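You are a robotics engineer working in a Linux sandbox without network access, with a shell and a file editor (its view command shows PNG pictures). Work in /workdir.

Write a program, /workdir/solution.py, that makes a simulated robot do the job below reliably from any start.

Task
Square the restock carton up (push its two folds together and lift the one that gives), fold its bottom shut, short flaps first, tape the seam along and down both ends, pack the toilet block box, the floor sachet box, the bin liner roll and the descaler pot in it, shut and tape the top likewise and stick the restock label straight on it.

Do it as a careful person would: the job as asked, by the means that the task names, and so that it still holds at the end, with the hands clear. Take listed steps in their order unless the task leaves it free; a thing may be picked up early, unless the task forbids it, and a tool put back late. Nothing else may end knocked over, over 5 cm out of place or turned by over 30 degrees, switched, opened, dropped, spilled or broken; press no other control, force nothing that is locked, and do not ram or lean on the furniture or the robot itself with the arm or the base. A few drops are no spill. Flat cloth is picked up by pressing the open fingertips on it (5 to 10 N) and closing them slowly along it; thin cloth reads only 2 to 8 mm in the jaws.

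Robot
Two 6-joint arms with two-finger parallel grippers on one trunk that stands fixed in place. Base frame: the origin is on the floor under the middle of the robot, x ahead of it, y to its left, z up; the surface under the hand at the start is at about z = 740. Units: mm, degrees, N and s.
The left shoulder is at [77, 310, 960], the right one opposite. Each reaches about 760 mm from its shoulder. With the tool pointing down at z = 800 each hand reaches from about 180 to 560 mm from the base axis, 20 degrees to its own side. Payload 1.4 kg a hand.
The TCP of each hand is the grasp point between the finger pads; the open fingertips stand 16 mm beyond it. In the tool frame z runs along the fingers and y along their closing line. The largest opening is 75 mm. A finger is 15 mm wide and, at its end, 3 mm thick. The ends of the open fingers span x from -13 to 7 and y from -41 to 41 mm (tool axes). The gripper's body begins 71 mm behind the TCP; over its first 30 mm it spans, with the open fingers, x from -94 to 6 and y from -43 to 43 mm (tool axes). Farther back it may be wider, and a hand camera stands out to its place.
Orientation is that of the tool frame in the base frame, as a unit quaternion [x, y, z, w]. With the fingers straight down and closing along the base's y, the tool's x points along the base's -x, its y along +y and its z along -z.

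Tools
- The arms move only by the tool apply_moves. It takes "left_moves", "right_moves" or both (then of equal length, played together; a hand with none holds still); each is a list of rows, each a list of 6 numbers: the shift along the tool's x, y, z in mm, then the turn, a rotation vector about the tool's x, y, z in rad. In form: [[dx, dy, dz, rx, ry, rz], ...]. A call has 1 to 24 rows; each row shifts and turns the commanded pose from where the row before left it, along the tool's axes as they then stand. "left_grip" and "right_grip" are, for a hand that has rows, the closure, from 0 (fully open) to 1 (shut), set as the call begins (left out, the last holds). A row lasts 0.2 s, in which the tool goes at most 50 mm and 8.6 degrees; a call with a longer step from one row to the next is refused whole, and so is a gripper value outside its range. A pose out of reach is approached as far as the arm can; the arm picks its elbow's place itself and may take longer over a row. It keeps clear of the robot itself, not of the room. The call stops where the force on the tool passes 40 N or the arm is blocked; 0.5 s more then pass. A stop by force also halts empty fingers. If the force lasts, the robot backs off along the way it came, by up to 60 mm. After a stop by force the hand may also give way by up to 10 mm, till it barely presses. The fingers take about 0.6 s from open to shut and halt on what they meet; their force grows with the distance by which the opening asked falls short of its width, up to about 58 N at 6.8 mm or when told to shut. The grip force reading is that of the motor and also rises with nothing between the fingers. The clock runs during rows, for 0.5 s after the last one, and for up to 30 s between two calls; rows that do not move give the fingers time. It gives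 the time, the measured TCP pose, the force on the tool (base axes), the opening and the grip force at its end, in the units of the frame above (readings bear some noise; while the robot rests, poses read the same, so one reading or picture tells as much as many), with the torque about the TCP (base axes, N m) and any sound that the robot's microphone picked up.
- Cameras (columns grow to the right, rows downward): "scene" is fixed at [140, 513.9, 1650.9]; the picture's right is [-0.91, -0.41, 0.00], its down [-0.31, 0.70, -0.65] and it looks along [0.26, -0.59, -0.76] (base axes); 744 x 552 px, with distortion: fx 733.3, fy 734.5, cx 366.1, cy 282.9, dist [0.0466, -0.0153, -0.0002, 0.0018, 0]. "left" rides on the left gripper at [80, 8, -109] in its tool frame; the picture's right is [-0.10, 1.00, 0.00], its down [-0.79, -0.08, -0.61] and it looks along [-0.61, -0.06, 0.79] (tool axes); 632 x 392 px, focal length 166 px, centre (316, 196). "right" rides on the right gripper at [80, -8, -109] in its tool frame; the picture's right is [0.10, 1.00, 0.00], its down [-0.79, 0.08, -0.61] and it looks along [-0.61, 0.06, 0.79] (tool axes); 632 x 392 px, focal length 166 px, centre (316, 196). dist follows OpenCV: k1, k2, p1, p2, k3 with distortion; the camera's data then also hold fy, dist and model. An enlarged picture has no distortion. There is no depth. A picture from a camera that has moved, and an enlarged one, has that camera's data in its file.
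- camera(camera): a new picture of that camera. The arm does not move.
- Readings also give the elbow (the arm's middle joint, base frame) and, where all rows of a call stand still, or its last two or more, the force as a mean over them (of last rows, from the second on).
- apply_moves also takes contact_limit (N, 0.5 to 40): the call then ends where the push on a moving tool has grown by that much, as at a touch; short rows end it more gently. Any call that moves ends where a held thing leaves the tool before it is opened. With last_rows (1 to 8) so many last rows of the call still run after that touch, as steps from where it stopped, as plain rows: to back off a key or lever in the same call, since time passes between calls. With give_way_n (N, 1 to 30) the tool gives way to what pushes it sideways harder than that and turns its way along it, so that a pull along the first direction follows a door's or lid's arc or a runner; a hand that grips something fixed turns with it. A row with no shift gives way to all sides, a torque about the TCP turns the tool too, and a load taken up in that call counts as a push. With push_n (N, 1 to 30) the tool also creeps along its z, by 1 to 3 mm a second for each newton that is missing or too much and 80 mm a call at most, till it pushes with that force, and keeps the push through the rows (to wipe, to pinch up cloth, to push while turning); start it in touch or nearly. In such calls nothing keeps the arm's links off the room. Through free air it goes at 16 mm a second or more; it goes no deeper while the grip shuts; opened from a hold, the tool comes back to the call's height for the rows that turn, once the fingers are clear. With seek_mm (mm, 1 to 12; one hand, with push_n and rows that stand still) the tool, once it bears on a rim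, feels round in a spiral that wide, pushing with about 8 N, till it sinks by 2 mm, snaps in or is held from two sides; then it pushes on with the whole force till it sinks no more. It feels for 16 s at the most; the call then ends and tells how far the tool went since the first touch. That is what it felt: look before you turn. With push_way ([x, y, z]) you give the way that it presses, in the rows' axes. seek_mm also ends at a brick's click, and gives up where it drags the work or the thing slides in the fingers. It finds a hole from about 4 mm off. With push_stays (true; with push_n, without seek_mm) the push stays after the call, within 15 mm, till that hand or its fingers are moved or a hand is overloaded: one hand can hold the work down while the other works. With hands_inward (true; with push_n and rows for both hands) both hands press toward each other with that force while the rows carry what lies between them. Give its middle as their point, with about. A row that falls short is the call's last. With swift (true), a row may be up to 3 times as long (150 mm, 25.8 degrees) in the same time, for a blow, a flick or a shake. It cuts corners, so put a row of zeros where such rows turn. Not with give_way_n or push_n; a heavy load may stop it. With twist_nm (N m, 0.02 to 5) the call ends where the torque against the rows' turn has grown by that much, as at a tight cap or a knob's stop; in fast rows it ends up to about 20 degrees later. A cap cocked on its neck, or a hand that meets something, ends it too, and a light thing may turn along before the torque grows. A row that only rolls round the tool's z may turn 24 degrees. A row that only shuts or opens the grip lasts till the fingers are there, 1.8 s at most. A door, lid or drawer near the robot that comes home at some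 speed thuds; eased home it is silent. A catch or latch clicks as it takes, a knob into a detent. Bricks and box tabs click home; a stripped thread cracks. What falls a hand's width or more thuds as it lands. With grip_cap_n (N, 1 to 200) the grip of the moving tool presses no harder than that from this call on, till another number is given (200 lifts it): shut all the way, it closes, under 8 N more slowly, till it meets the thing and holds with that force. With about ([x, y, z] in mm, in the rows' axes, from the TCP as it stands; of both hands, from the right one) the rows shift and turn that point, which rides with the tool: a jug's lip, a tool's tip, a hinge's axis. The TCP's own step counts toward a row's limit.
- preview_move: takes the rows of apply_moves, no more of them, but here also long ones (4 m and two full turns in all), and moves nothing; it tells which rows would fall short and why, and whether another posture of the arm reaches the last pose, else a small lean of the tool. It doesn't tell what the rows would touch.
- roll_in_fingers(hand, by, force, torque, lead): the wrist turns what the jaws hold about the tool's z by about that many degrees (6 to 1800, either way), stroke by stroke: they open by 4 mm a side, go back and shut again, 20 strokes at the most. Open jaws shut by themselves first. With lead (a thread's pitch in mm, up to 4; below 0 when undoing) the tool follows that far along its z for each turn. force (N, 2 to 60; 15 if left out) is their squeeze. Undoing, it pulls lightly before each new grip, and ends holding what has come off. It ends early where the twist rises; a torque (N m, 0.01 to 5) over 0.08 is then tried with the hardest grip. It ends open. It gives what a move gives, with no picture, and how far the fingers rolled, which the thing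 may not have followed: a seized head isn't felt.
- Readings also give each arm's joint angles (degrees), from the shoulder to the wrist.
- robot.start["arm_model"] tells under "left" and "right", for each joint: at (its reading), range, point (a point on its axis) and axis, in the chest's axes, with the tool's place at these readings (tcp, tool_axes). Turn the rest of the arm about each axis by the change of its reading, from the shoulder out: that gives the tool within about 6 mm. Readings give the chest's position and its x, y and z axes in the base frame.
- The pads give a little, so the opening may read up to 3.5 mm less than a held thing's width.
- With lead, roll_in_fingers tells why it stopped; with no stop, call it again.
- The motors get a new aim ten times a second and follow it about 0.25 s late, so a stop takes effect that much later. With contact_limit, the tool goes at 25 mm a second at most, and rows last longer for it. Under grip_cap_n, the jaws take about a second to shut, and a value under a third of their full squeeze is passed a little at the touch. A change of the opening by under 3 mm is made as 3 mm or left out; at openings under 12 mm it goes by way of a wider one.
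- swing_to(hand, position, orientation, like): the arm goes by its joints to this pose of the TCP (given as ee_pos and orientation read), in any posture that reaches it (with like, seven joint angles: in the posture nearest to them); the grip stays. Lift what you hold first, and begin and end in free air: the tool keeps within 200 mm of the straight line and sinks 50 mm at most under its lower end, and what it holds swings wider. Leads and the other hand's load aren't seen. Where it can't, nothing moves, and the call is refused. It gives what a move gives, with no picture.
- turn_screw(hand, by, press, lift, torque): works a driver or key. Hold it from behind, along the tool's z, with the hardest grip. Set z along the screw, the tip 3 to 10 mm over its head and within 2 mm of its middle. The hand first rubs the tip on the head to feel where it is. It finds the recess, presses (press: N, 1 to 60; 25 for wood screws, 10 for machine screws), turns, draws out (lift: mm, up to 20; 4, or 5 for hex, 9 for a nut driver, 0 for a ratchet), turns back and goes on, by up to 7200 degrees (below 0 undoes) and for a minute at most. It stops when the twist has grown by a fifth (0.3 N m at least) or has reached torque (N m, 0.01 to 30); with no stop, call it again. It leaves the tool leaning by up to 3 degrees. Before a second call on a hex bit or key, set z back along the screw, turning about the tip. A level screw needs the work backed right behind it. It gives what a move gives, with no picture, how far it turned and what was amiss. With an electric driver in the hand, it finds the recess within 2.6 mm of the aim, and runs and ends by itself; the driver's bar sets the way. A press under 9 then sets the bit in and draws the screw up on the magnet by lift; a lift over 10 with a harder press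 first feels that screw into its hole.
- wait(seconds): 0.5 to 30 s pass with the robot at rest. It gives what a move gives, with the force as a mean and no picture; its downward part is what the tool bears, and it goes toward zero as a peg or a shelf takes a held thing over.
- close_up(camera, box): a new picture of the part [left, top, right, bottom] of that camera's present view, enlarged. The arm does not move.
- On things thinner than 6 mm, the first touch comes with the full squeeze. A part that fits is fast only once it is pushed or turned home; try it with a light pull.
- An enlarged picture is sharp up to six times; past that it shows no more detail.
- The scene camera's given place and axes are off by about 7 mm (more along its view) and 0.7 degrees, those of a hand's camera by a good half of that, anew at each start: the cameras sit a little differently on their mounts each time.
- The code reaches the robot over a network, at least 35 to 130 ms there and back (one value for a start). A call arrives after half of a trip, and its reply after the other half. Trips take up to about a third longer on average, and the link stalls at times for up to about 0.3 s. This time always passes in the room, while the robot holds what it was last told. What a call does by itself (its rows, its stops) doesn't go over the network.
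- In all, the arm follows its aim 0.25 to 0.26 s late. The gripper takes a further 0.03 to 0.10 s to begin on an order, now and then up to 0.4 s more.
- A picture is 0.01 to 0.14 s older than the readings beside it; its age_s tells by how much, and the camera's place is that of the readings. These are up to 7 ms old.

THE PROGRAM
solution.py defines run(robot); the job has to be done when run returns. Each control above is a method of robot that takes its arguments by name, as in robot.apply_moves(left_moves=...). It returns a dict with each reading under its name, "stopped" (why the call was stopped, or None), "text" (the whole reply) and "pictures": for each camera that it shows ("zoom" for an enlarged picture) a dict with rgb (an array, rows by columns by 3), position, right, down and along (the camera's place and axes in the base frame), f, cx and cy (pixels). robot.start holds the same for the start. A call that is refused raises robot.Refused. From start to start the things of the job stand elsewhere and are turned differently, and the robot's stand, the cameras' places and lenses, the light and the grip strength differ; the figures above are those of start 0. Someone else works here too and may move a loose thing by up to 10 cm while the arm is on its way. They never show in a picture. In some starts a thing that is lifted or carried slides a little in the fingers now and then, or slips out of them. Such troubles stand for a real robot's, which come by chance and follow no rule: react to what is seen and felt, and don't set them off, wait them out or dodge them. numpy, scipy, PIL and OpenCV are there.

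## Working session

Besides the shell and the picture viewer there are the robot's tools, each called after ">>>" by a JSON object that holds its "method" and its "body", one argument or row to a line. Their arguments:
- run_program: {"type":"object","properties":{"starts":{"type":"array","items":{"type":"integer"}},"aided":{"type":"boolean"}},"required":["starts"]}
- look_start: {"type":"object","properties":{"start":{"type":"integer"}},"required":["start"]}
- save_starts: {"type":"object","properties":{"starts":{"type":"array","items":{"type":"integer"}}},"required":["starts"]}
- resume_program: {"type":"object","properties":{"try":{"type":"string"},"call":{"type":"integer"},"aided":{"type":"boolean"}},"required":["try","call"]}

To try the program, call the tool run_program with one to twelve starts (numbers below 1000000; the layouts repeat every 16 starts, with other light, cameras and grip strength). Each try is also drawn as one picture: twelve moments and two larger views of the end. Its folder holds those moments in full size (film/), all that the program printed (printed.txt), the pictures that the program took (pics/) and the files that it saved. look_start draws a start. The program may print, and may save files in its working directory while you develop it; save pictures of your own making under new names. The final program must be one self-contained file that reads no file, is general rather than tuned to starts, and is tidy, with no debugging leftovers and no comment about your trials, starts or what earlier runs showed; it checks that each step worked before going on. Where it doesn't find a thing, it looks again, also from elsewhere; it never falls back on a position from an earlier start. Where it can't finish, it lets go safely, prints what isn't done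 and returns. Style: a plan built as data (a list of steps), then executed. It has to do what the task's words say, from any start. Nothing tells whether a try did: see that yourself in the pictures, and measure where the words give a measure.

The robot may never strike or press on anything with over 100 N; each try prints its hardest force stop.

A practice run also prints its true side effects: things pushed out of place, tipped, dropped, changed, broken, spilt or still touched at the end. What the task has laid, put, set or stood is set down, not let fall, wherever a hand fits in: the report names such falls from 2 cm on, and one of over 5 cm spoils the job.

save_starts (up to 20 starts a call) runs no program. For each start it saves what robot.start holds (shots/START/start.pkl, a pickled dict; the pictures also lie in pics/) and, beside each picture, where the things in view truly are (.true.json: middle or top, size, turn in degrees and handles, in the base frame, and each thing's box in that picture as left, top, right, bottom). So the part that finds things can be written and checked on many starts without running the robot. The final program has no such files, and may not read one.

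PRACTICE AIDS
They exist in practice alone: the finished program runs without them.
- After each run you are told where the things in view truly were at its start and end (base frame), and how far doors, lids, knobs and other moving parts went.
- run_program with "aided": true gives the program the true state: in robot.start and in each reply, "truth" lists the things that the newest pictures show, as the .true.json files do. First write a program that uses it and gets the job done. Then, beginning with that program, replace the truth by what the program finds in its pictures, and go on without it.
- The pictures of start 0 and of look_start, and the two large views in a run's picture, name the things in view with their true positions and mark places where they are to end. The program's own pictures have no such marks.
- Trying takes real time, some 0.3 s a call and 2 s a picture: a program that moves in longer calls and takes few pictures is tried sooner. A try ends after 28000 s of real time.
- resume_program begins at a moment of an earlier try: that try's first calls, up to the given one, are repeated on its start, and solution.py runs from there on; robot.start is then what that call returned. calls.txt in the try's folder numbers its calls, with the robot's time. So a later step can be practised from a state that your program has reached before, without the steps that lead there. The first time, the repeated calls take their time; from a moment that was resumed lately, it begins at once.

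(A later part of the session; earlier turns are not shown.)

>>> {"method": "run_program", "body": {
  "starts": [0,1,2,3,5,9,10,12,14],
  "aided": true
}}

```text
start 0: the program ran to its end; ended at 410 s after 229 calls; force stops 0; side effects: none; picture: runs/062_start0/film.png
truly, at the start (base frame, mm): restock carton middle [420.0, -135.0, 742.0], turned -90.0 degrees; toilet block box middle [415.0, 100.0, 760.0], turned 28.0 degrees; restock carton inside top [375.0, -135.0, 828.0], turned -90.0 degrees; floor sachet box middle [458.0, 237.0, 758.0], turned 58.0 degrees; bin liner roll middle [613.0, -26.0, 758.0], turned -118.0 degrees; descaler pot middle [323.0, 236.0, 760.0], turned -176.0 degrees; restock label middle [595.0, 115.0, 815.0], turned -90.0 degrees; restock carton back bottom flap middle [326.0, -305.0, 752.0], turned to 0.0 degrees (shut 90.0, open 0.0); red tape gun middle [449.0, -571.0, 769.0], turned 10.0 degrees; restock carton back wall middle [420.0, -305.0, 752.0], turned to 178.0 degrees (shut 90.0, open 0.0); restock carton back top flap middle [514.0, -305.0, 752.0], turned to 0.0 degrees (shut 90.0, open 0.0); restock carton front bottom flap middle [326.0, -135.0, 742.0], turned to 0.0 degrees (shut 90.0, open 0.0)
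truly, at the end (base frame, mm): restock carton middle [302.0, -134.0, 876.0], turned -10.0 degrees; toilet block box middle [395.0, 134.0, 760.0], turned 20.0 degrees; restock carton inside top [317.0, -48.0, 921.0], turned -10.0 degrees; floor sachet box middle [458.0, 237.0, 758.0], turned 58.0 degrees; bin liner roll middle [304.0, -770.0, 758.0], turned 160.0 degrees; descaler pot middle [323.0, 236.0, 760.0], turned -176.0 degrees; restock label middle [595.0, 115.0, 815.0], turned -90.0 degrees; restock carton front bottom flap middle [302.0, -133.0, 970.0], turned to 1.1 degrees (shut 90.0, open 0.0); restock carton left bottom flap middle [252.0, -61.0, 966.0], turned to 1.0 degrees (shut 90.0, open 0.0); restock carton back bottom flap middle [440.0, -31.0, 970.0], turned to 1.4 degrees (shut 90.0, open 0.0); restock carton left wall middle [252.0, -60.0, 876.0], turned to 45.8 degrees (shut 90.0, open 0.0); restock carton back wall middle [440.0, -30.0, 876.0], turned to 134.2 degrees (shut 90.0, open 0.0); restock carton right bottom flap middle [490.0, -104.0, 966.0], turned to -0.0 degrees (shut 90.0, open 0.0); restock carton right wall middle [491.0, -104.0, 876.0], turned to 45.8 degrees (shut 90.0, open 0.0); restock carton back top flap middle [440.0, -30.0, 783.0], turned to 0.1 degrees (shut 90.0, open 0.0); restock carton left top flap middle [252.0, -60.0, 787.0], turned to 0.0 degrees (shut 90.0, open 0.0)
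truly, parts that move: restock carton back bottom flap turns from 90 (shut) to 0 (open) degrees: 0 at the start, -6.7 to 4.3 on the way, 1.4 at the end; restock carton back wall turns from 90 (shut) to 0 (open) degrees: 178 at the start, 45 to 178 on the way, 134.2 at the end; restock carton back top flap turns from 90 (shut) to 0 (open) degrees: 0 at the start, -0.5 to 3.9 on the way, 0.1 at the end; restock carton front bottom flap turns from 90 (shut) to 0 (open) degrees: 0 at the start, -12.9 to 1.1 on the way, 1.1 at the end; restock carton left wall turns from 90 (shut) to 0 (open) degrees: 2 at the start, 2 to 135 on the way, 45.8 at the end; restock carton left bottom flap turns from 90 (shut) to 0 (open) degrees: 0 at the start, 0 to 4.1 on the way, 1 at the end; restock carton left top flap turns from 90 (shut) to 0 (open) degrees: 0 at the start, 0 to 0 on the way, 0 at the end; restock carton front top flap turns from 90 (shut) to 0 (open) degrees: 0 at the start, -13.6 to 0.8 on the way, -1.2 at the end

start 1: the program ran to its end; ended at 399 s after 223 calls; force stops 0; side effects: none; picture: runs/062_start1/film.png
truly, at the start (base frame, mm): restock carton middle [494.0, -76.0, 742.0], turned -60.0 degrees; toilet block box middle [417.0, 139.0, 760.0], turned -17.0 degrees; restock carton inside top [456.0, -98.0, 828.0], turned -60.0 degrees; floor sachet box middle [554.0, 183.0, 758.0], turned 84.0 degrees; bin liner roll middle [458.0, 308.0, 758.0], turned -130.0 degrees; descaler pot middle [576.0, 290.0, 760.0], turned 150.0 degrees; restock label middle [748.0, 93.0, 815.0], turned -67.0 degrees; restock carton left bottom flap middle [399.0, -90.0, 749.0], turned to 0.0 degrees (shut 90.0, open 0.0); restock carton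 front bottom flap middle [413.0, -123.0, 742.0], turned to 0.0 degrees (shut 90.0, open 0.0); restock carton left wall middle [477.0, -46.0, 749.0], turned to 2.0 degrees (shut 90.0, open 0.0); restock carton back bottom flap middle [497.0, -270.0, 752.0], turned to 0.0 degrees (shut 90.0, open 0.0); restock carton left top flap middle [555.0, -1.0, 749.0], turned to 0.0 degrees (shut 90.0, open 0.0); restock carton back wall middle [578.0, -224.0, 752.0], turned to 178.0 degrees (shut 90.0, open 0.0); restock carton front top flap middle [576.0, -30.0, 742.0], turned to 0.0 degrees (shut 90.0, open 0.0); restock carton back top flap middle [660.0, -177.0, 752.0], turned to 0.0 degrees (shut 90.0, open 0.0)
truly, at the end (base frame, mm): restock carton middle [386.0, -221.0, 876.0], turned 2.0 degrees; toilet block box middle [395.0, 181.0, 760.0], turned 60.0 degrees; restock carton inside top [383.0, -135.0, 921.0], turned 2.0 degrees; floor sachet box middle [393.0, 356.0, 758.0], turned 40.0 degrees; bin liner roll middle [458.0, 308.0, 758.0], turned -130.0 degrees; descaler pot middle [576.0, 290.0, 760.0], turned 150.0 degrees; restock label middle [748.0, 93.0, 815.0], turned -67.0 degrees; restock carton left bottom flap middle [317.0, -156.0, 966.0], turned to 0.2 degrees (shut 90.0, open 0.0); restock carton front bottom flap middle [386.0, -220.0, 970.0], turned to 1.5 degrees (shut 90.0, open 0.0); restock carton back bottom flap middle [491.0, -85.0, 970.0], turned to 1.4 degrees (shut 90.0, open 0.0); restock carton left wall middle [317.0, -155.0, 876.0], turned to 49.7 degrees (shut 90.0, open 0.0); restock carton right bottom flap middle [560.0, -150.0, 966.0], turned to -0.1 degrees (shut 90.0, open 0.0); restock carton back wall middle [491.0, -84.0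, 876.0], turned to 130.3 degrees (shut 90.0, open 0.0); restock carton left top flap middle [317.0, -155.0, 787.0], turned to 0.1 degrees (shut 90.0, open 0.0); restock carton right wall middle [560.0, -150.0, 876.0], turned to 49.7 degrees (shut 90.0, open 0.0); restock carton front top flap middle [386.0, -221.0, 783.0], turned to -0.2 degrees (shut 90.0, open 0.0)
truly, parts that move: restock carton left bottom flap turns from 90 (shut) to 0 (open) degrees: 0 at the start, 0 to 1.6 on the way, 0.2 at the end; restock carton front bottom flap turns from 90 (shut) to 0 (open) degrees: 0 at the start, -0.4 to 1.6 on the way, 1.5 at the end; restock carton left wall turns from 90 (shut) to 0 (open) degrees: 2 at the start, 2 to 135 on the way, 49.7 at the end; restock carton back bottom flap turns from 90 (shut) to 0 (open) degrees: 0 at the start, -3.1 to 1.9 on the way, 1.4 at the end; restock carton left top flap turns from 90 (shut) to 0 (open) degrees: 0 at the start, 0 to 0.1 on the way, 0.1 at the end; restock carton back wall turns from 90 (shut) to 0 (open) degrees: 178 at the start, 45 to 178 on the way, 130.3 at the end; restock carton front top flap turns from 90 (shut) to 0 (open) degrees: 0 at the start, -1.1 to 1.4 on the way, -0.2 at the end; restock carton back top flap turns from 90 (shut) to 0 (open) degrees: 0 at the start, -0.4 to 2.5 on the way, 1 at the end

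start 2: the program ran to its end; ended at 542 s after 265 calls; force stops 0; side effects: none; picture: runs/062_start2/film.png
truly, at the start (base frame, mm): restock carton middle [373.0, -120.0, 742.0], turned -97.0 degrees; toilet block box middle [296.0, 132.0, 760.0], turned -75.0 degrees; restock carton inside top [329.0, -114.0, 828.0], turned -97.0 degrees; floor sachet box middle [403.0, 83.0, 758.0], turned -142.0 degrees; bin liner roll middle [275.0, 302.0, 758.0], turned -86.0 degrees; descaler pot middle [372.0, 310.0, 760.0], turned 21.0 degrees; restock label middle [579.0, 194.0, 815.0], turned -105.0 degrees; restock carton left bottom flap middle [288.0, -74.0, 749.0], turned to 0.0 degrees (shut 90.0, open 0.0); restock carton front bottom flap middle [280.0, -108.0, 742.0], turned to 0.0 degrees (shut 90.0, open 0.0); restock carton left wall middle [378.0, -85.0, 749.0], turned to 2.0 degrees (shut 90.0, open 0.0); restock carton back bottom flap middle [258.0, -277.0, 752.0], turned to 0.0 degrees (shut 90.0, open 0.0); label feeder middle [604.0, 187.0, 777.0], turned -105.0 degrees; restock carton left top flap middle [467.0, -97.0, 749.0], turned to 0.0 degrees (shut 90.0, open 0.0); restock carton front top flap middle [466.0, -132.0, 742.0], turned to 0.0 degrees (shut 90.0, open 0.0); restock carton back wall middle [352.0, -288.0, 752.0], turned to 178.0 degrees (shut 90.0, open 0.0); restock carton right bottom flap middle [258.0, -312.0, 745.0], turned to -0.0 degrees (shut 90.0, open 0.0)
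truly, at the end (base frame, mm): restock carton middle [366.0, -190.0, 876.0], turned -41.0 degrees; toilet block box middle [296.0, 132.0, 760.0], turned -75.0 degrees; restock carton inside top [423.0, -124.0, 921.0], turned -41.0 degrees; floor sachet box middle [395.0, 177.0, 758.0], turned 60.0 degrees; bin liner roll middle [275.0, 302.0, 758.0], turned -86.0 degrees; descaler pot middle [372.0, 310.0, 760.0], turned 21.0 degrees; restock label middle [579.0, 194.0, 815.0], turned -105.0 degrees; restock carton front bottom flap middle [394.0, -157.0, 927.0], turned to 90.2 degrees (shut 90.0, open 0.0); restock carton right bottom flap middle [486.0, -177.0, 923.0], turned to 89.9 degrees (shut 90.0, open 0.0); restock carton left bottom flap middle [365.0, -76.0, 923.0], turned to 89.9 degrees (shut 90.0, open 0.0); restock carton back bottom flap middle [456.0, -96.0, 927.0], turned to 90.1 degrees (shut 90.0, open 0.0); restock carton right wall middle [517.0, -207.0, 876.0], turned to 87.9 degrees (shut 90.0, open 0.0); restock carton left wall middle [334.0, -46.0, 876.0], turned to 87.9 degrees (shut 90.0, open 0.0); restock carton front top flap middle [367.0, -188.0, 783.0], turned to 2.2 degrees (shut 90.0, open 0.0); restock carton back wall middle [485.0, -63.0, 876.0], turned to 92.1 degrees (shut 90.0, open 0.0); restock carton right top flap middle [517.0, -207.0, 787.0], turned to -0.0 degrees (shut 90.0, open 0.0)
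truly, parts that move: restock carton left bottom flap turns from 90 (shut) to 0 (open) degrees: 0 at the start, 0 to 132.7 on the way, 89.9 at the end; restock carton front bottom flap turns from 90 (shut) to 0 (open) degrees: 0 at the start, -1.5 to 90.3 on the way, 90.2 at the end; restock carton left wall turns from 90 (shut) to 0 (open) degrees: 2 at the start, 2 to 135 on the way, 87.9 at the end; restock carton back bottom flap turns from 90 (shut) to 0 (open) degrees: 0 at the start, -5.5 to 90.1 on the way, 90.1 at the end; restock carton left top flap turns from 90 (shut) to 0 (open) degrees: 0 at the start, 0 to 0 on the way, -0 at the end; restock carton front top flap turns from 90 (shut) to 0 (open) degrees: 0 at the start, -0.1 to 2.2 on the way, 2.2 at the end; restock carton back wall turns from 90 (shut) to 0 (open) degrees: 178 at the start, 45 to 178 on the way, 92.1 at the end; restock carton right bottom flap turns from 90 (shut) to 0 (open) degrees: -0 at the start, -0 to 133.1 on the way, 89.9 at the end

start 3: the program ran to its end; ended at 552 s after 264 calls; force stops 0; side effects: none; picture: runs/062_start3/film.png
truly, at the start (base frame, mm): restock carton middle [445.0, -81.0, 742.0], turned -95.0 degrees; toilet block box middle [295.0, 161.0, 760.0], turned 71.0 degrees; restock carton inside top [400.0, -77.0, 828.0], turned -95.0 degrees; floor sachet box middle [407.0, 116.0, 758.0], turned -104.0 degrees; bin liner roll middle [286.0, 319.0, 758.0], turned -54.0 degrees; descaler pot middle [471.0, 304.0, 760.0], turned 151.0 degrees; restock label middle [610.0, 218.0, 815.0], turned -121.0 degrees; restock carton front bottom flap middle [351.0, -72.0, 742.0], turned to 0.0 degrees (shut 90.0, open 0.0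); restock carton left bottom flap middle [359.0, -37.0, 749.0], turned to 0.0 degrees (shut 90.0, open 0.0); restock carton back bottom flap middle [335.0, -241.0, 752.0], turned to 0.0 degrees (shut 90.0, open 0.0); restock carton left wall middle [448.0, -46.0, 749.0], turned to 2.0 degrees (shut 90.0, open 0.0); restock carton right bottom flap middle [336.0, -276.0, 745.0], turned to -0.0 degrees (shut 90.0, open 0.0); restock carton back wall middle [429.0, -250.0, 752.0], turned to 178.0 degrees (shut 90.0, open 0.0); restock carton right wall middle [425.0, -285.0, 745.0], turned to 2.0 degrees (shut 90.0, open 0.0); restock carton left top flap middle [538.0, -54.0, 749.0], turned to 0.0 degrees (shut 90.0, open 0.0); restock carton front top flap middle [538.0, -90.0, 742.0], turned to 0.0 degrees (shut 90.0, open 0.0)
truly, at the end (base frame, mm): restock carton middle [369.0, -190.0, 876.0], turned -41.0 degrees; toilet block box middle [295.0, 161.0, 760.0], turned 71.0 degrees; restock carton inside top [426.0, -124.0, 921.0], turned -41.0 degrees; floor sachet box middle [394.0, 175.0, 758.0], turned 61.0 degrees; bin liner roll middle [286.0, 319.0, 758.0], turned -54.0 degrees; descaler pot middle [471.0, 304.0, 760.0], turned 151.0 degrees; restock label middle [610.0, 218.0, 815.0], turned -121.0 degrees; restock carton front bottom flap middle [398.0, -157.0, 927.0], turned to 90.2 degrees (shut 90.0, open 0.0); restock carton left bottom flap middle [368.0, -76.0, 923.0], turned to 90.0 degrees (shut 90.0, open 0.0); restock carton right bottom flap middle [489.0, -177.0, 923.0], turned to 90.0 degrees (shut 90.0, open 0.0); restock carton back bottom flap middle [459.0, -96.0, 927.0], turned to 90.3 degrees (shut 90.0, open 0.0); restock carton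 right wall middle [521.0, -206.0, 876.0], turned to 87.8 degrees (shut 90.0, open 0.0); restock carton left wall middle [336.0, -47.0, 876.0], turned to 87.8 degrees (shut 90.0, open 0.0); restock carton front top flap middle [371.0, -189.0, 783.0], turned to 2.3 degrees (shut 90.0, open 0.0); restock carton back wall middle [487.0, -63.0, 876.0], turned to 92.2 degrees (shut 90.0, open 0.0); restock carton right top flap middle [521.0, -206.0, 787.0], turned to -0.0 degrees (shut 90.0, open 0.0)
truly, parts that move: restock carton front bottom flap turns from 90 (shut) to 0 (open) degrees: 0 at the start, -1.5 to 90.3 on the way, 90.2 at the end; restock carton left bottom flap turns from 90 (shut) to 0 (open) degrees: 0 at the start, 0 to 133.2 on the way, 90 at the end; restock carton back bottom flap turns from 90 (shut) to 0 (open) degrees: 0 at the start, -4 to 90.3 on the way, 90.3 at the end; restock carton left wall turns from 90 (shut) to 0 (open) degrees: 2 at the start, 2 to 135 on the way, 87.8 at the end; restock carton right bottom flap turns from 90 (shut) to 0 (open) degrees: -0 at the start, -0 to 137.5 on the way, 90 at the end; restock carton back wall turns from 90 (shut) to 0 (open) degrees: 178 at the start, 45 to 178 on the way, 92.2 at the end; restock carton right wall turns from 90 (shut) to 0 (open) degrees: 2 at the start, 2 to 135 on the way, 87.8 at the end; restock carton left top flap turns from 90 (shut) to 0 (open) degrees: 0 at the start, 0 to 0 on the way, 0 at the end

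start 5: the program ran to its end; ended at 257 s after 132 calls; force stops 0; side effects: none; picture: runs/062_start5/film.png
truly, at the start (base frame, mm): restock carton middle [327.0, -169.0, 742.0], turned -147.0 degrees; toilet block box middle [483.0, 9.0, 760.0], turned -18.0 degrees; restock carton inside top [302.0, -131.0, 828.0], turned -147.0 degrees; floor sachet box middle [623.0, 205.0, 758.0], turned -138.0 degrees; bin liner roll middle [642.0, -16.0, 758.0], turned -151.0 degrees; descaler pot middle [421.0, 92.0, 760.0], turned 120.0 degrees; restock label middle [727.0, -107.0, 815.0], turned -164.0 degrees; restock carton left wall middle [356.0, -150.0, 749.0], turned to 2.0 degrees (shut 90.0, open 0.0); restock carton left bottom flap middle [307.0, -74.0, 749.0], turned to 0.0 degrees (shut 90.0, open 0.0); restock carton front bottom flap middle [275.0, -90.0, 742.0], turned to 0.0 degrees (shut 90.0, open 0.0); restock carton left top flap middle [405.0, -225.0, 749.0], turned to 0.0 degrees (shut 90.0, open 0.0); restock carton front top flap middle [378.0, -247.0, 742.0], turned to 0.0 degrees (shut 90.0, open 0.0); restock carton back wall middle [184.0, -261.0, 752.0], turned to 178.0 degrees (shut 90.0, open 0.0); restock carton back bottom flap middle [133.0, -183.0, 752.0], turned to 0.0 degrees (shut 90.0, open 0.0); restock carton back top flap middle [236.0, -340.0, 752.0], turned to 0.0 degrees (shut 90.0, open 0.0); carton leaflet middle [493.0, -480.0, 873.0], turned -135.0 degrees
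truly, at the end (base frame, mm): restock carton middle [305.0, -152.0, 742.0], turned -129.0 degrees; toilet block box middle [-52.0, -542.0, 760.0], turned 160.0 degrees; restock carton inside top [270.0, -124.0, 828.0], turned -129.0 degrees; floor sachet box middle [623.0, 205.0, 758.0], turned -138.0 degrees; bin liner roll middle [123.0, -772.0, 758.0], turned -180.0 degrees; descaler pot middle [421.0, 92.0, 760.0], turned 120.0 degrees; restock label middle [727.0, -107.0, 815.0], turned -164.0 degrees; restock carton left bottom flap middle [256.0, -69.0, 748.0], turned to 0.3 degrees (shut 90.0, open 0.0); restock carton front bottom flap middle [231.0, -94.0, 742.0], turned to 0.1 degrees (shut 90.0, open 0.0); restock carton left wall middle [327.0, -125.0, 749.0], turned to 2.0 degrees (shut 90.0, open 0.0); carton leaflet middle [495.0, -487.0, 873.0], turned -136.0 degrees; restock carton back top flap middle [272.0, -343.0, 752.0], turned to 0.0 degrees (shut 90.0, open 0.0); restock carton left top flap middle [397.0, -181.0, 749.0], turned to -0.2 degrees (shut 90.0, open 0.0); red tape gun middle [155.0, -608.0, 769.0], turned 0.0 degrees; restock carton back wall middle [199.0, -285.0, 752.0], turned to 178.0 degrees (shut 90.0, open 0.0); restock carton front top flap middle [378.0, -211.0, 742.0], turned to 0.0 degrees (shut 90.0, open 0.0)
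truly, parts that move: restock carton left wall turns from 90 (shut) to 0 (open) degrees: 2 at the start, 2 to 2 on the way, 2 at the end; restock carton left bottom flap turns from 90 (shut) to 0 (open) degrees: 0 at the start, 0 to 0.4 on the way, 0.3 at the end; restock carton front bottom flap turns from 90 (shut) to 0 (open) degrees: 0 at the start, 0 to 0.1 on the way, 0.1 at the end; restock carton left top flap turns from 90 (shut) to 0 (open) degrees: 0 at the start, -0.3 to 0 on the way, -0.2 at the end; restock carton front top flap turns from 90 (shut) to 0 (open) degrees: 0 at the start, 0 to 0.1 on the way, 0 at the end; restock carton back wall turns from 90 (shut) to 0 (open) degrees: 178 at the start, 178 to 178 on the way, 178 at the end; restock carton back bottom flap turns from 90 (shut) to 0 (open) degrees: 0 at the start, 0 to 0 on the way, 0 at the end; restock carton back top flap turns from 90 (shut) to 0 (open) degrees: 0 at the start, 0 to 0 on the way, 0 at the end

start 9: the program ran to its end; ended at 849 s after 455 calls; force stops 0; side effects: bin liners is still touched; picture: runs/062_start9/film.png
truly, at the start (base frame, mm): restock carton middle [520.0, -235.0, 742.0], turned -90.0 degrees; toilet block box middle [388.0, -42.0, 760.0], turned -91.0 degrees; restock carton inside top [475.0, -235.0, 828.0], turned -90.0 degrees; floor sachet box middle [515.0, -21.0, 758.0], turned 132.0 degrees; bin liner roll middle [508.0, 161.0, 758.0], turned -145.0 degrees; descaler pot middle [609.0, 25.0, 760.0], turned 66.0 degrees; restock label middle [695.0, 15.0, 815.0], turned -90.0 degrees; restock carton left bottom flap middle [430.0, -200.0, 749.0], turned to 0.0 degrees (shut 90.0, open 0.0); restock carton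 front bottom flap middle [426.0, -235.0, 742.0], turned to 0.0 degrees (shut 90.0, open 0.0); restock carton left wall middle [520.0, -200.0, 749.0], turned to 2.0 degrees (shut 90.0, open 0.0); restock carton back bottom flap middle [426.0, -405.0, 752.0], turned to 0.0 degrees (shut 90.0, open 0.0); restock carton back wall middle [520.0, -405.0, 752.0], turned to 178.0 degrees (shut 90.0, open 0.0); restock carton left top flap middle [610.0, -200.0, 749.0], turned to 0.0 degrees (shut 90.0, open 0.0); restock carton front top flap middle [614.0, -235.0, 742.0], turned to 0.0 degrees (shut 90.0, open 0.0); restock carton back top flap middle [614.0, -405.0, 752.0], turned to 0.0 degrees (shut 90.0, open 0.0)
truly, at the end (base frame, mm): restock carton middle [545.0, -122.0, 792.0], turned -81.0 degrees; toilet block box middle [482.0, -89.0, 767.0], turned 101.0 degrees; restock carton inside top [459.0, -136.0, 748.0], turned -81.0 degrees; floor sachet box middle [510.0, -185.0, 765.0], turned 111.0 degrees; bin liner roll middle [447.0, -108.0, 1000.0], turned 99.0 degrees; descaler pot middle [620.0, 77.0, 761.0], turned 65.0 degrees; restock label middle [695.0, 15.0, 815.0], turned -90.0 degrees; restock carton left top flap middle [440.0, -18.0, 882.0], turned to 0.0 degrees (shut 90.0, open 0.0); restock carton back top flap middle [375.0, -156.0, 886.0], turned to 0.3 degrees (shut 90.0, open 0.0); restock carton front top flap middle [546.0, -121.0, 886.0], turned to -1.4 degrees (shut 90.0, open 0.0); restock carton right top flap middle [480.0, -259.0, 882.0], turned to -0.0 degrees (shut 90.0, open 0.0); restock carton left wall middle [440.0, -18.0, 792.0], turned to 88.0 degrees (shut 90.0, open 0.0); restock carton back wall middle [375.0, -156.0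, 792.0], turned to 92.0 degrees (shut 90.0, open 0.0); restock carton left bottom flap middle [448.0, -61.0, 745.0], turned to 89.7 degrees (shut 90.0, open 0.0); restock carton back bottom flap middle [417.0, -149.0, 742.0], turned to 90.0 degrees (shut 90.0, open 0.0); restock carton right wall middle [480.0, -259.0, 792.0], turned to 88.0 degrees (shut 90.0, open 0.0)
truly, parts that move: restock carton left bottom flap turns from 90 (shut) to 0 (open) degrees: 0 at the start, 0 to 136.7 on the way, 89.7 at the end; restock carton front bottom flap turns from 90 (shut) to 0 (open) degrees: 0 at the start, -1.5 to 90.3 on the way, 90 at the end; restock carton left wall turns from 90 (shut) to 0 (open) degrees: 2 at the start, 2 to 135 on the way, 88 at the end; restock carton back bottom flap turns from 90 (shut) to 0 (open) degrees: 0 at the start, -4.7 to 90.3 on the way, 90 at the end; restock carton back wall turns from 90 (shut) to 0 (open) degrees: 178 at the start, 45 to 178 on the way, 92 at the end; restock carton left top flap turns from 90 (shut) to 0 (open) degrees: 0 at the start, 0 to 0 on the way, 0 at the end; restock carton front top flap turns from 90 (shut) to 0 (open) degrees: 0 at the start, -1.4 to 1.5 on the way, -1.4 at the end; restock carton back top flap turns from 90 (shut) to 0 (open) degrees: 0 at the start, -0.1 to 2.4 on the way, 0.3 at the end

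start 10: the program ran to its end; ended at 553 s after 285 calls; force stops 0; side effects: none; picture: runs/062_start10/film.png
truly, at the start (base frame, mm): restock carton middle [452.0, -285.0, 742.0], turned -73.0 degrees; toilet block box middle [355.0, -53.0, 760.0], turned -99.0 degrees; restock carton inside top [409.0, -299.0, 828.0], turned -73.0 degrees; floor sachet box middle [501.0, 1.0, 758.0], turned 21.0 degrees; bin liner roll middle [421.0, 129.0, 758.0], turned 30.0 degrees; descaler pot middle [617.0, 158.0, 760.0], turned 140.0 degrees; restock label middle [647.0, -44.0, 815.0], turned -64.0 degrees; restock carton left bottom flap middle [356.0, -279.0, 749.0], turned to 0.0 degrees (shut 90.0, open 0.0); restock carton front bottom flap middle [362.0, -313.0, 742.0], turned to 0.0 degrees (shut 90.0, open 0.0); restock carton left wall middle [441.0, -252.0, 749.0], turned to 2.0 degrees (shut 90.0, open 0.0); restock carton left top flap middle [527.0, -225.0, 749.0], turned to 0.0 degrees (shut 90.0, open 0.0); restock carton back bottom flap middle [413.0, -476.0, 752.0], turned to 0.0 degrees (shut 90.0, open 0.0); restock carton front top flap middle [541.0, -257.0, 742.0], turned to 0.0 degrees (shut 90.0, open 0.0); restock carton back wall middle [502.0, -448.0, 752.0], turned to 178.0 degrees (shut 90.0, open 0.0); restock carton right bottom flap middle [427.0, -508.0, 745.0], turned to -0.0 degrees (shut 90.0, open 0.0); restock carton right wall middle [513.0, -481.0, 745.0], turned to 2.0 degrees (shut 90.0, open 0.0)
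truly, at the end (base frame, mm): restock carton middle [278.0, -105.0, 876.0], turned 19.0 degrees; toilet block box middle [349.0, 227.0, 760.0], turned 60.0 degrees; floor sachet box middle [529.0, 88.0, 758.0], turned 19.0 degrees; bin liner roll middle [418.0, 137.0, 758.0], turned 24.0 degrees; descaler pot middle [617.0, 158.0, 760.0], turned 140.0 degrees; restock label middle [647.0, -44.0, 815.0], turned -64.0 degrees; restock carton right bottom flap middle [417.0, 18.0, 966.0], turned to 1.4 degrees (shut 90.0, open 0.0); restock carton front bottom flap middle [278.0, -104.0, 970.0], turned to -0.1 degrees (shut 90.0, open 0.0); restock carton back bottom flap middle [328.0, 61.0, 969.0], turned to 0.8 degrees (shut 90.0, open 0.0); restock carton right wall middle [418.0, 17.0, 876.0], turned to 53.5 degrees (shut 90.0, open 0.0); restock carton left bottom flap middle [188.0, -60.0, 966.0], turned to 0.8 degrees (shut 90.0, open 0.0); restock carton back wall middle [328.0, 61.0, 875.0], turned to 126.5 degrees (shut 90.0, open 0.0); restock carton right top flap middle [418.0, 16.0, 786.0], turned to 0.2 degrees (shut 90.0, open 0.0); restock carton left wall middle [188.0, -61.0, 876.0], turned to 53.5 degrees (shut 90.0, open 0.0); restock carton front top flap middle [279.0, -106.0, 783.0], turned to -0.1 degrees (shut 90.0, open 0.0); restock carton back top flap middle [325.0, 68.0, 782.0], turned to -11.3 degrees (shut 90.0, open 0.0)
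truly, parts that move: restock carton left bottom flap turns from 90 (shut) to 0 (open) degrees: 0 at the start, 0 to 1.6 on the way, 0.8 at the end; restock carton front bottom flap turns from 90 (shut) to 0 (open) degrees: 0 at the start, -1.2 to 0.1 on the way, -0.1 at the end; restock carton left wall turns from 90 (shut) to 0 (open) degrees: 2 at the start, 2 to 135 on the way, 53.5 at the end; restock carton left top flap turns from 90 (shut) to 0 (open) degrees: 0 at the start, -1.3 to 1.3 on the way, -1.3 at the end; restock carton back bottom flap turns from 90 (shut) to 0 (open) degrees: 0 at the start, -8.6 to 1.8 on the way, 0.8 at the end; restock carton front top flap turns from 90 (shut) to 0 (open) degrees: 0 at the start, -0.8 to 4.7 on the way, -0.1 at the end; restock carton back wall turns from 90 (shut) to 0 (open) degrees: 178 at the start, 45 to 178 on the way, 126.5 at the end; restock carton right bottom flap turns from 90 (shut) to 0 (open) degrees: -0 at the start, -0.1 to 12.1 on the way, 1.4 at the end

start 12: the program ran to its end; ended at 422 s after 246 calls; force stops 0; side effects: none; picture: runs/062_start12/film.png
truly, at the start (base frame, mm): toilet block box middle [375.0, -35.0, 760.0], turned -2.0 degrees; restock carton inside top [425.0, -235.0, 828.0], turned -90.0 degrees; floor sachet box middle [507.0, -65.0, 758.0], turned 15.0 degrees; bin liner roll middle [332.0, 86.0, 758.0], turned 68.0 degrees; descaler pot middle [549.0, 46.0, 760.0], turned 6.0 degrees; restock label middle [645.0, 15.0, 815.0], turned -90.0 degrees; restock carton left bottom flap middle [380.0, -200.0, 749.0], turned to 0.0 degrees (shut 90.0, open 0.0); restock carton front bottom flap middle [376.0, -235.0, 742.0], turned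 to 0.0 degrees (shut 90.0, open 0.0); restock carton left wall middle [470.0, -200.0, 749.0], turned to 2.0 degrees (shut 90.0, open 0.0); restock carton back bottom flap middle [376.0, -405.0, 752.0], turned to 0.0 degrees (shut 90.0, open 0.0); restock carton right bottom flap middle [380.0, -440.0, 745.0], turned to -0.0 degrees (shut 90.0, open 0.0); restock carton back wall middle [470.0, -405.0, 752.0], turned to 178.0 degrees (shut 90.0, open 0.0); restock carton left top flap middle [560.0, -200.0, 749.0], turned to 0.0 degrees (shut 90.0, open 0.0); restock carton front top flap middle [564.0, -235.0, 742.0], turned to 0.0 degrees (shut 90.0, open 0.0); restock carton right wall middle [470.0, -440.0, 745.0], turned to 2.0 degrees (shut 90.0, open 0.0); restock carton back top flap middle [564.0, -405.0, 752.0], turned to 0.0 degrees (shut 90.0, open 0.0)
truly, at the end (base frame, mm): restock carton middle [325.0, -168.0, 876.0], turned -6.0 degrees; toilet block box middle [483.0, 135.0, 760.0], turned 41.0 degrees; restock carton inside top [335.0, -82.0, 921.0], turned -6.0 degrees; floor sachet box middle [436.0, 223.0, 758.0], turned 20.0 degrees; bin liner roll middle [348.0, 132.0, 758.0], turned 121.0 degrees; descaler pot middle [619.0, 177.0, 761.0], turned 4.0 degrees; restock label middle [645.0, 15.0, 815.0], turned -90.0 degrees; restock carton back bottom flap middle [435.0, -33.0, 970.0], turned to -1.0 degrees (shut 90.0, open 0.0); restock carton right bottom flap middle [501.0, -116.0, 966.0], turned to -0.4 degrees (shut 90.0, open 0.0); restock carton front bottom flap middle [325.0, -167.0, 970.0], turned to 1.3 degrees (shut 90.0, open 0.0); restock carton back wall middle [435.0, -34.0, 876.0], turned to 123.5 degrees (shut 90.0, open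 0.0); restock carton right wall middle [501.0, -115.0, 876.0], turned to 56.5 degrees (shut 90.0, open 0.0); restock carton left bottom flap middle [259.0, -86.0, 966.0], turned to -0.7 degrees (shut 90.0, open 0.0); restock carton left wall middle [259.0, -86.0, 876.0], turned to 56.5 degrees (shut 90.0, open 0.0); restock carton back top flap middle [435.0, -34.0, 783.0], turned to 0.9 degrees (shut 90.0, open 0.0); restock carton right top flap middle [501.0, -116.0, 787.0], turned to -1.3 degrees (shut 90.0, open 0.0)
truly, parts that move: restock carton left bottom flap turns from 90 (shut) to 0 (open) degrees: 0 at the start, -1.1 to 0.8 on the way, -0.7 at the end; restock carton front bottom flap turns from 90 (shut) to 0 (open) degrees: 0 at the start, 0 to 2.1 on the way, 1.3 at the end; restock carton left wall turns from 90 (shut) to 0 (open) degrees: 2 at the start, 2 to 135 on the way, 56.5 at the end; restock carton back bottom flap turns from 90 (shut) to 0 (open) degrees: 0 at the start, -3.9 to 4.2 on the way, -1 at the end; restock carton right bottom flap turns from 90 (shut) to 0 (open) degrees: -0 at the start, -3.3 to 1.3 on the way, -0.4 at the end; restock carton back wall turns from 90 (shut) to 0 (open) degrees: 178 at the start, 45 to 178 on the way, 123.5 at the end; restock carton left top flap turns from 90 (shut) to 0 (open) degrees: 0 at the start, 0 to 0 on the way, 0 at the end; restock carton front top flap turns from 90 (shut) to 0 (open) degrees: 0 at the start, -0.3 to 0.6 on the way, -0.2 at the end

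start 14: the program ran to its end; ended at 806 s after 392 calls; force stops 2, the hardest at 40 N; side effects: restock carton left top is still touched; restock carton right top is still touched; picture: runs/062_start14/film.png
truly, at the start (base frame, mm): restock carton middle [373.0, -67.0, 742.0], turned -66.0 degrees; toilet block box middle [300.0, 134.0, 760.0], turned -165.0 degrees; restock carton inside top [332.0, -85.0, 828.0], turned -66.0 degrees; floor sachet box middle [419.0, 158.0, 758.0], turned -141.0 degrees; bin liner roll middle [518.0, 317.0, 758.0], turned 11.0 degrees; descaler pot middle [269.0, 247.0, 760.0], turned -105.0 degrees; restock label middle [583.0, 125.0, 815.0], turned -106.0 degrees; restock carton left bottom flap middle [277.0, -71.0, 749.0], turned to 0.0 degrees (shut 90.0, open 0.0); restock carton front bottom flap middle [287.0, -105.0, 742.0], turned to 0.0 degrees (shut 90.0, open 0.0); restock carton left wall middle [359.0, -35.0, 749.0], turned to 2.0 degrees (shut 90.0, open 0.0); restock carton left top flap middle [441.0, 2.0, 749.0], turned to 0.0 degrees (shut 90.0, open 0.0); restock carton front top flap middle [459.0, -29.0, 742.0], turned to 0.0 degrees (shut 90.0, open 0.0); restock carton back bottom flap middle [356.0, -260.0, 752.0], turned to 0.0 degrees (shut 90.0, open 0.0); restock carton back wall middle [442.0, -222.0, 752.0], turned to 178.0 degrees (shut 90.0, open 0.0); restock carton right bottom flap middle [374.0, -291.0, 745.0], turned to -0.0 degrees (shut 90.0, open 0.0); restock carton right wall middle [456.0, -254.0, 745.0], turned to 2.0 degrees (shut 90.0, open 0.0)
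truly, at the end (base frame, mm): restock carton middle [598.0, -139.0, 792.0], turned -61.0 degrees; toilet block box middle [537.0, -127.0, 767.0], turned -55.0 degrees; restock carton inside top [522.0, -181.0, 748.0], turned -61.0 degrees; floor sachet box middle [598.0, -204.0, 765.0], turned -55.0 degrees; bin liner roll middle [495.0, -169.0, 765.0], turned -58.0 degrees; descaler pot middle [542.0, -241.0, 769.0], turned -100.0 degrees; restock label middle [583.0, 125.0, 815.0], turned -106.0 degrees; restock carton left top flap middle [466.0, -78.0, 882.0], turned to 1.8 degrees (shut 90.0, open 0.0); restock carton right top flap middle [581.0, -289.0, 882.0], turned to 2.0 degrees (shut 90.0, open 0.0); restock carton left wall middle [465.0, -77.0, 792.0], turned to 87.8 degrees (shut 90.0, open 0.0); restock carton right wall middle [582.0, -291.0, 792.0], turned to 87.8 degrees (shut 90.0, open 0.0); restock carton left bottom flap middle [487.0, -114.0, 745.0], turned to 89.7 degrees (shut 90.0, open 0.0); restock carton back top flap middle [452.0, -226.0, 886.0], turned to 5.4 degrees (shut 90.0, open 0.0); restock carton front top flap middle [600.0, -139.0, 886.0], turned to -2.3 degrees (shut 90.0, open 0.0); restock carton right bottom flap middle [560.0, -254.0, 745.0], turned to 89.7 degrees (shut 90.0, open 0.0); carton leaflet middle [754.0, -266.0, 873.0], turned -90.0 degrees
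truly, parts that move: restock carton left bottom flap turns from 90 (shut) to 0 (open) degrees: 0 at the start, 0 to 143 on the way, 89.7 at the end; restock carton front bottom flap turns from 90 (shut) to 0 (open) degrees: 0 at the start, -17.1 to 90.3 on the way, 90 at the end; restock carton left wall turns from 90 (shut) to 0 (open) degrees: 2 at the start, 2 to 135 on the way, 87.8 at the end; restock carton left top flap turns from 90 (shut) to 0 (open) degrees: 0 at the start, -6.7 to 2.2 on the way, 1.8 at the end; restock carton front top flap turns from 90 (shut) to 0 (open) degrees: 0 at the start, -3.4 to 1.4 on the way, -2.3 at the end; restock carton back bottom flap turns from 90 (shut) to 0 (open) degrees: 0 at the start, -12.1 to 90.1 on the way, 90 at the end; restock carton back wall turns from 90 (shut) to 0 (open) degrees: 178 at the start, 45 to 178 on the way, 92.2 at the end; restock carton right bottom flap turns from 90 (shut) to 0 (open) degrees: -0 at the start, -0 to 134.8 on the way, 89.7 at the end
```

```bash
cd /workdir; ls; wc -l core.py sight.py carton.py scene.py job.py devjob.py; ls runs | tail -20
```

```text
__pycache__
align.py
all.sh
ba.py
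c1.py
c2.py
c3.py
c4.py
carton.py
carve.py
chk.py
core.py
core_v1.py
core_v2.py
d1.py
d10.py
d11.py
d12.py
d13.py
d14.py
d2.py
d3.py
d4.py
d5.py
d6.py
d7.py
d8.py
d9.py
dev.py
devjob.py
dry.py
dry0.py
e1.py
e2.py
e3.py
e4.py
ed.py
fit1.py
fit2.py
g1.py
g10.py
g2.py
g3.py
g4.py
g5.py
g6.py
g7.py
g8.py
g9.py
g_a.txt
g_b.txt
gall.sh
geo.py
ghost.py
job.py
job_old.py
job_v1.py
job_v2.py
kin.py
last.sh
lay.py
m1.py
m2.py
ov.py
ov2.py
p1.py
p2.py
p3.py
p4.py
p5.py
p6.py
p7.py
p8.py
p9.py
pba.py
pic.py
pics
q1.py
runs
scene.py
scene_v1.py
scene_v2.py
sfm.py
shots
sight.py
sight_v1.py
solution.py
start0
sv
t1.py
t2.py
v
vis.py
   414 core.py
   394 sight.py
   162 carton.py
   466 scene.py
   670 job.py
   113 devjob.py
  2219 total
059_start9
060_start1
060_start2
061_start0
061_start1
061_start12
061_start14
061_start2
061_start3
061_start5
061_start9
062_start0
062_start1
062_start10
062_start12
062_start14
062_start2
062_start3
062_start5
062_start9
```

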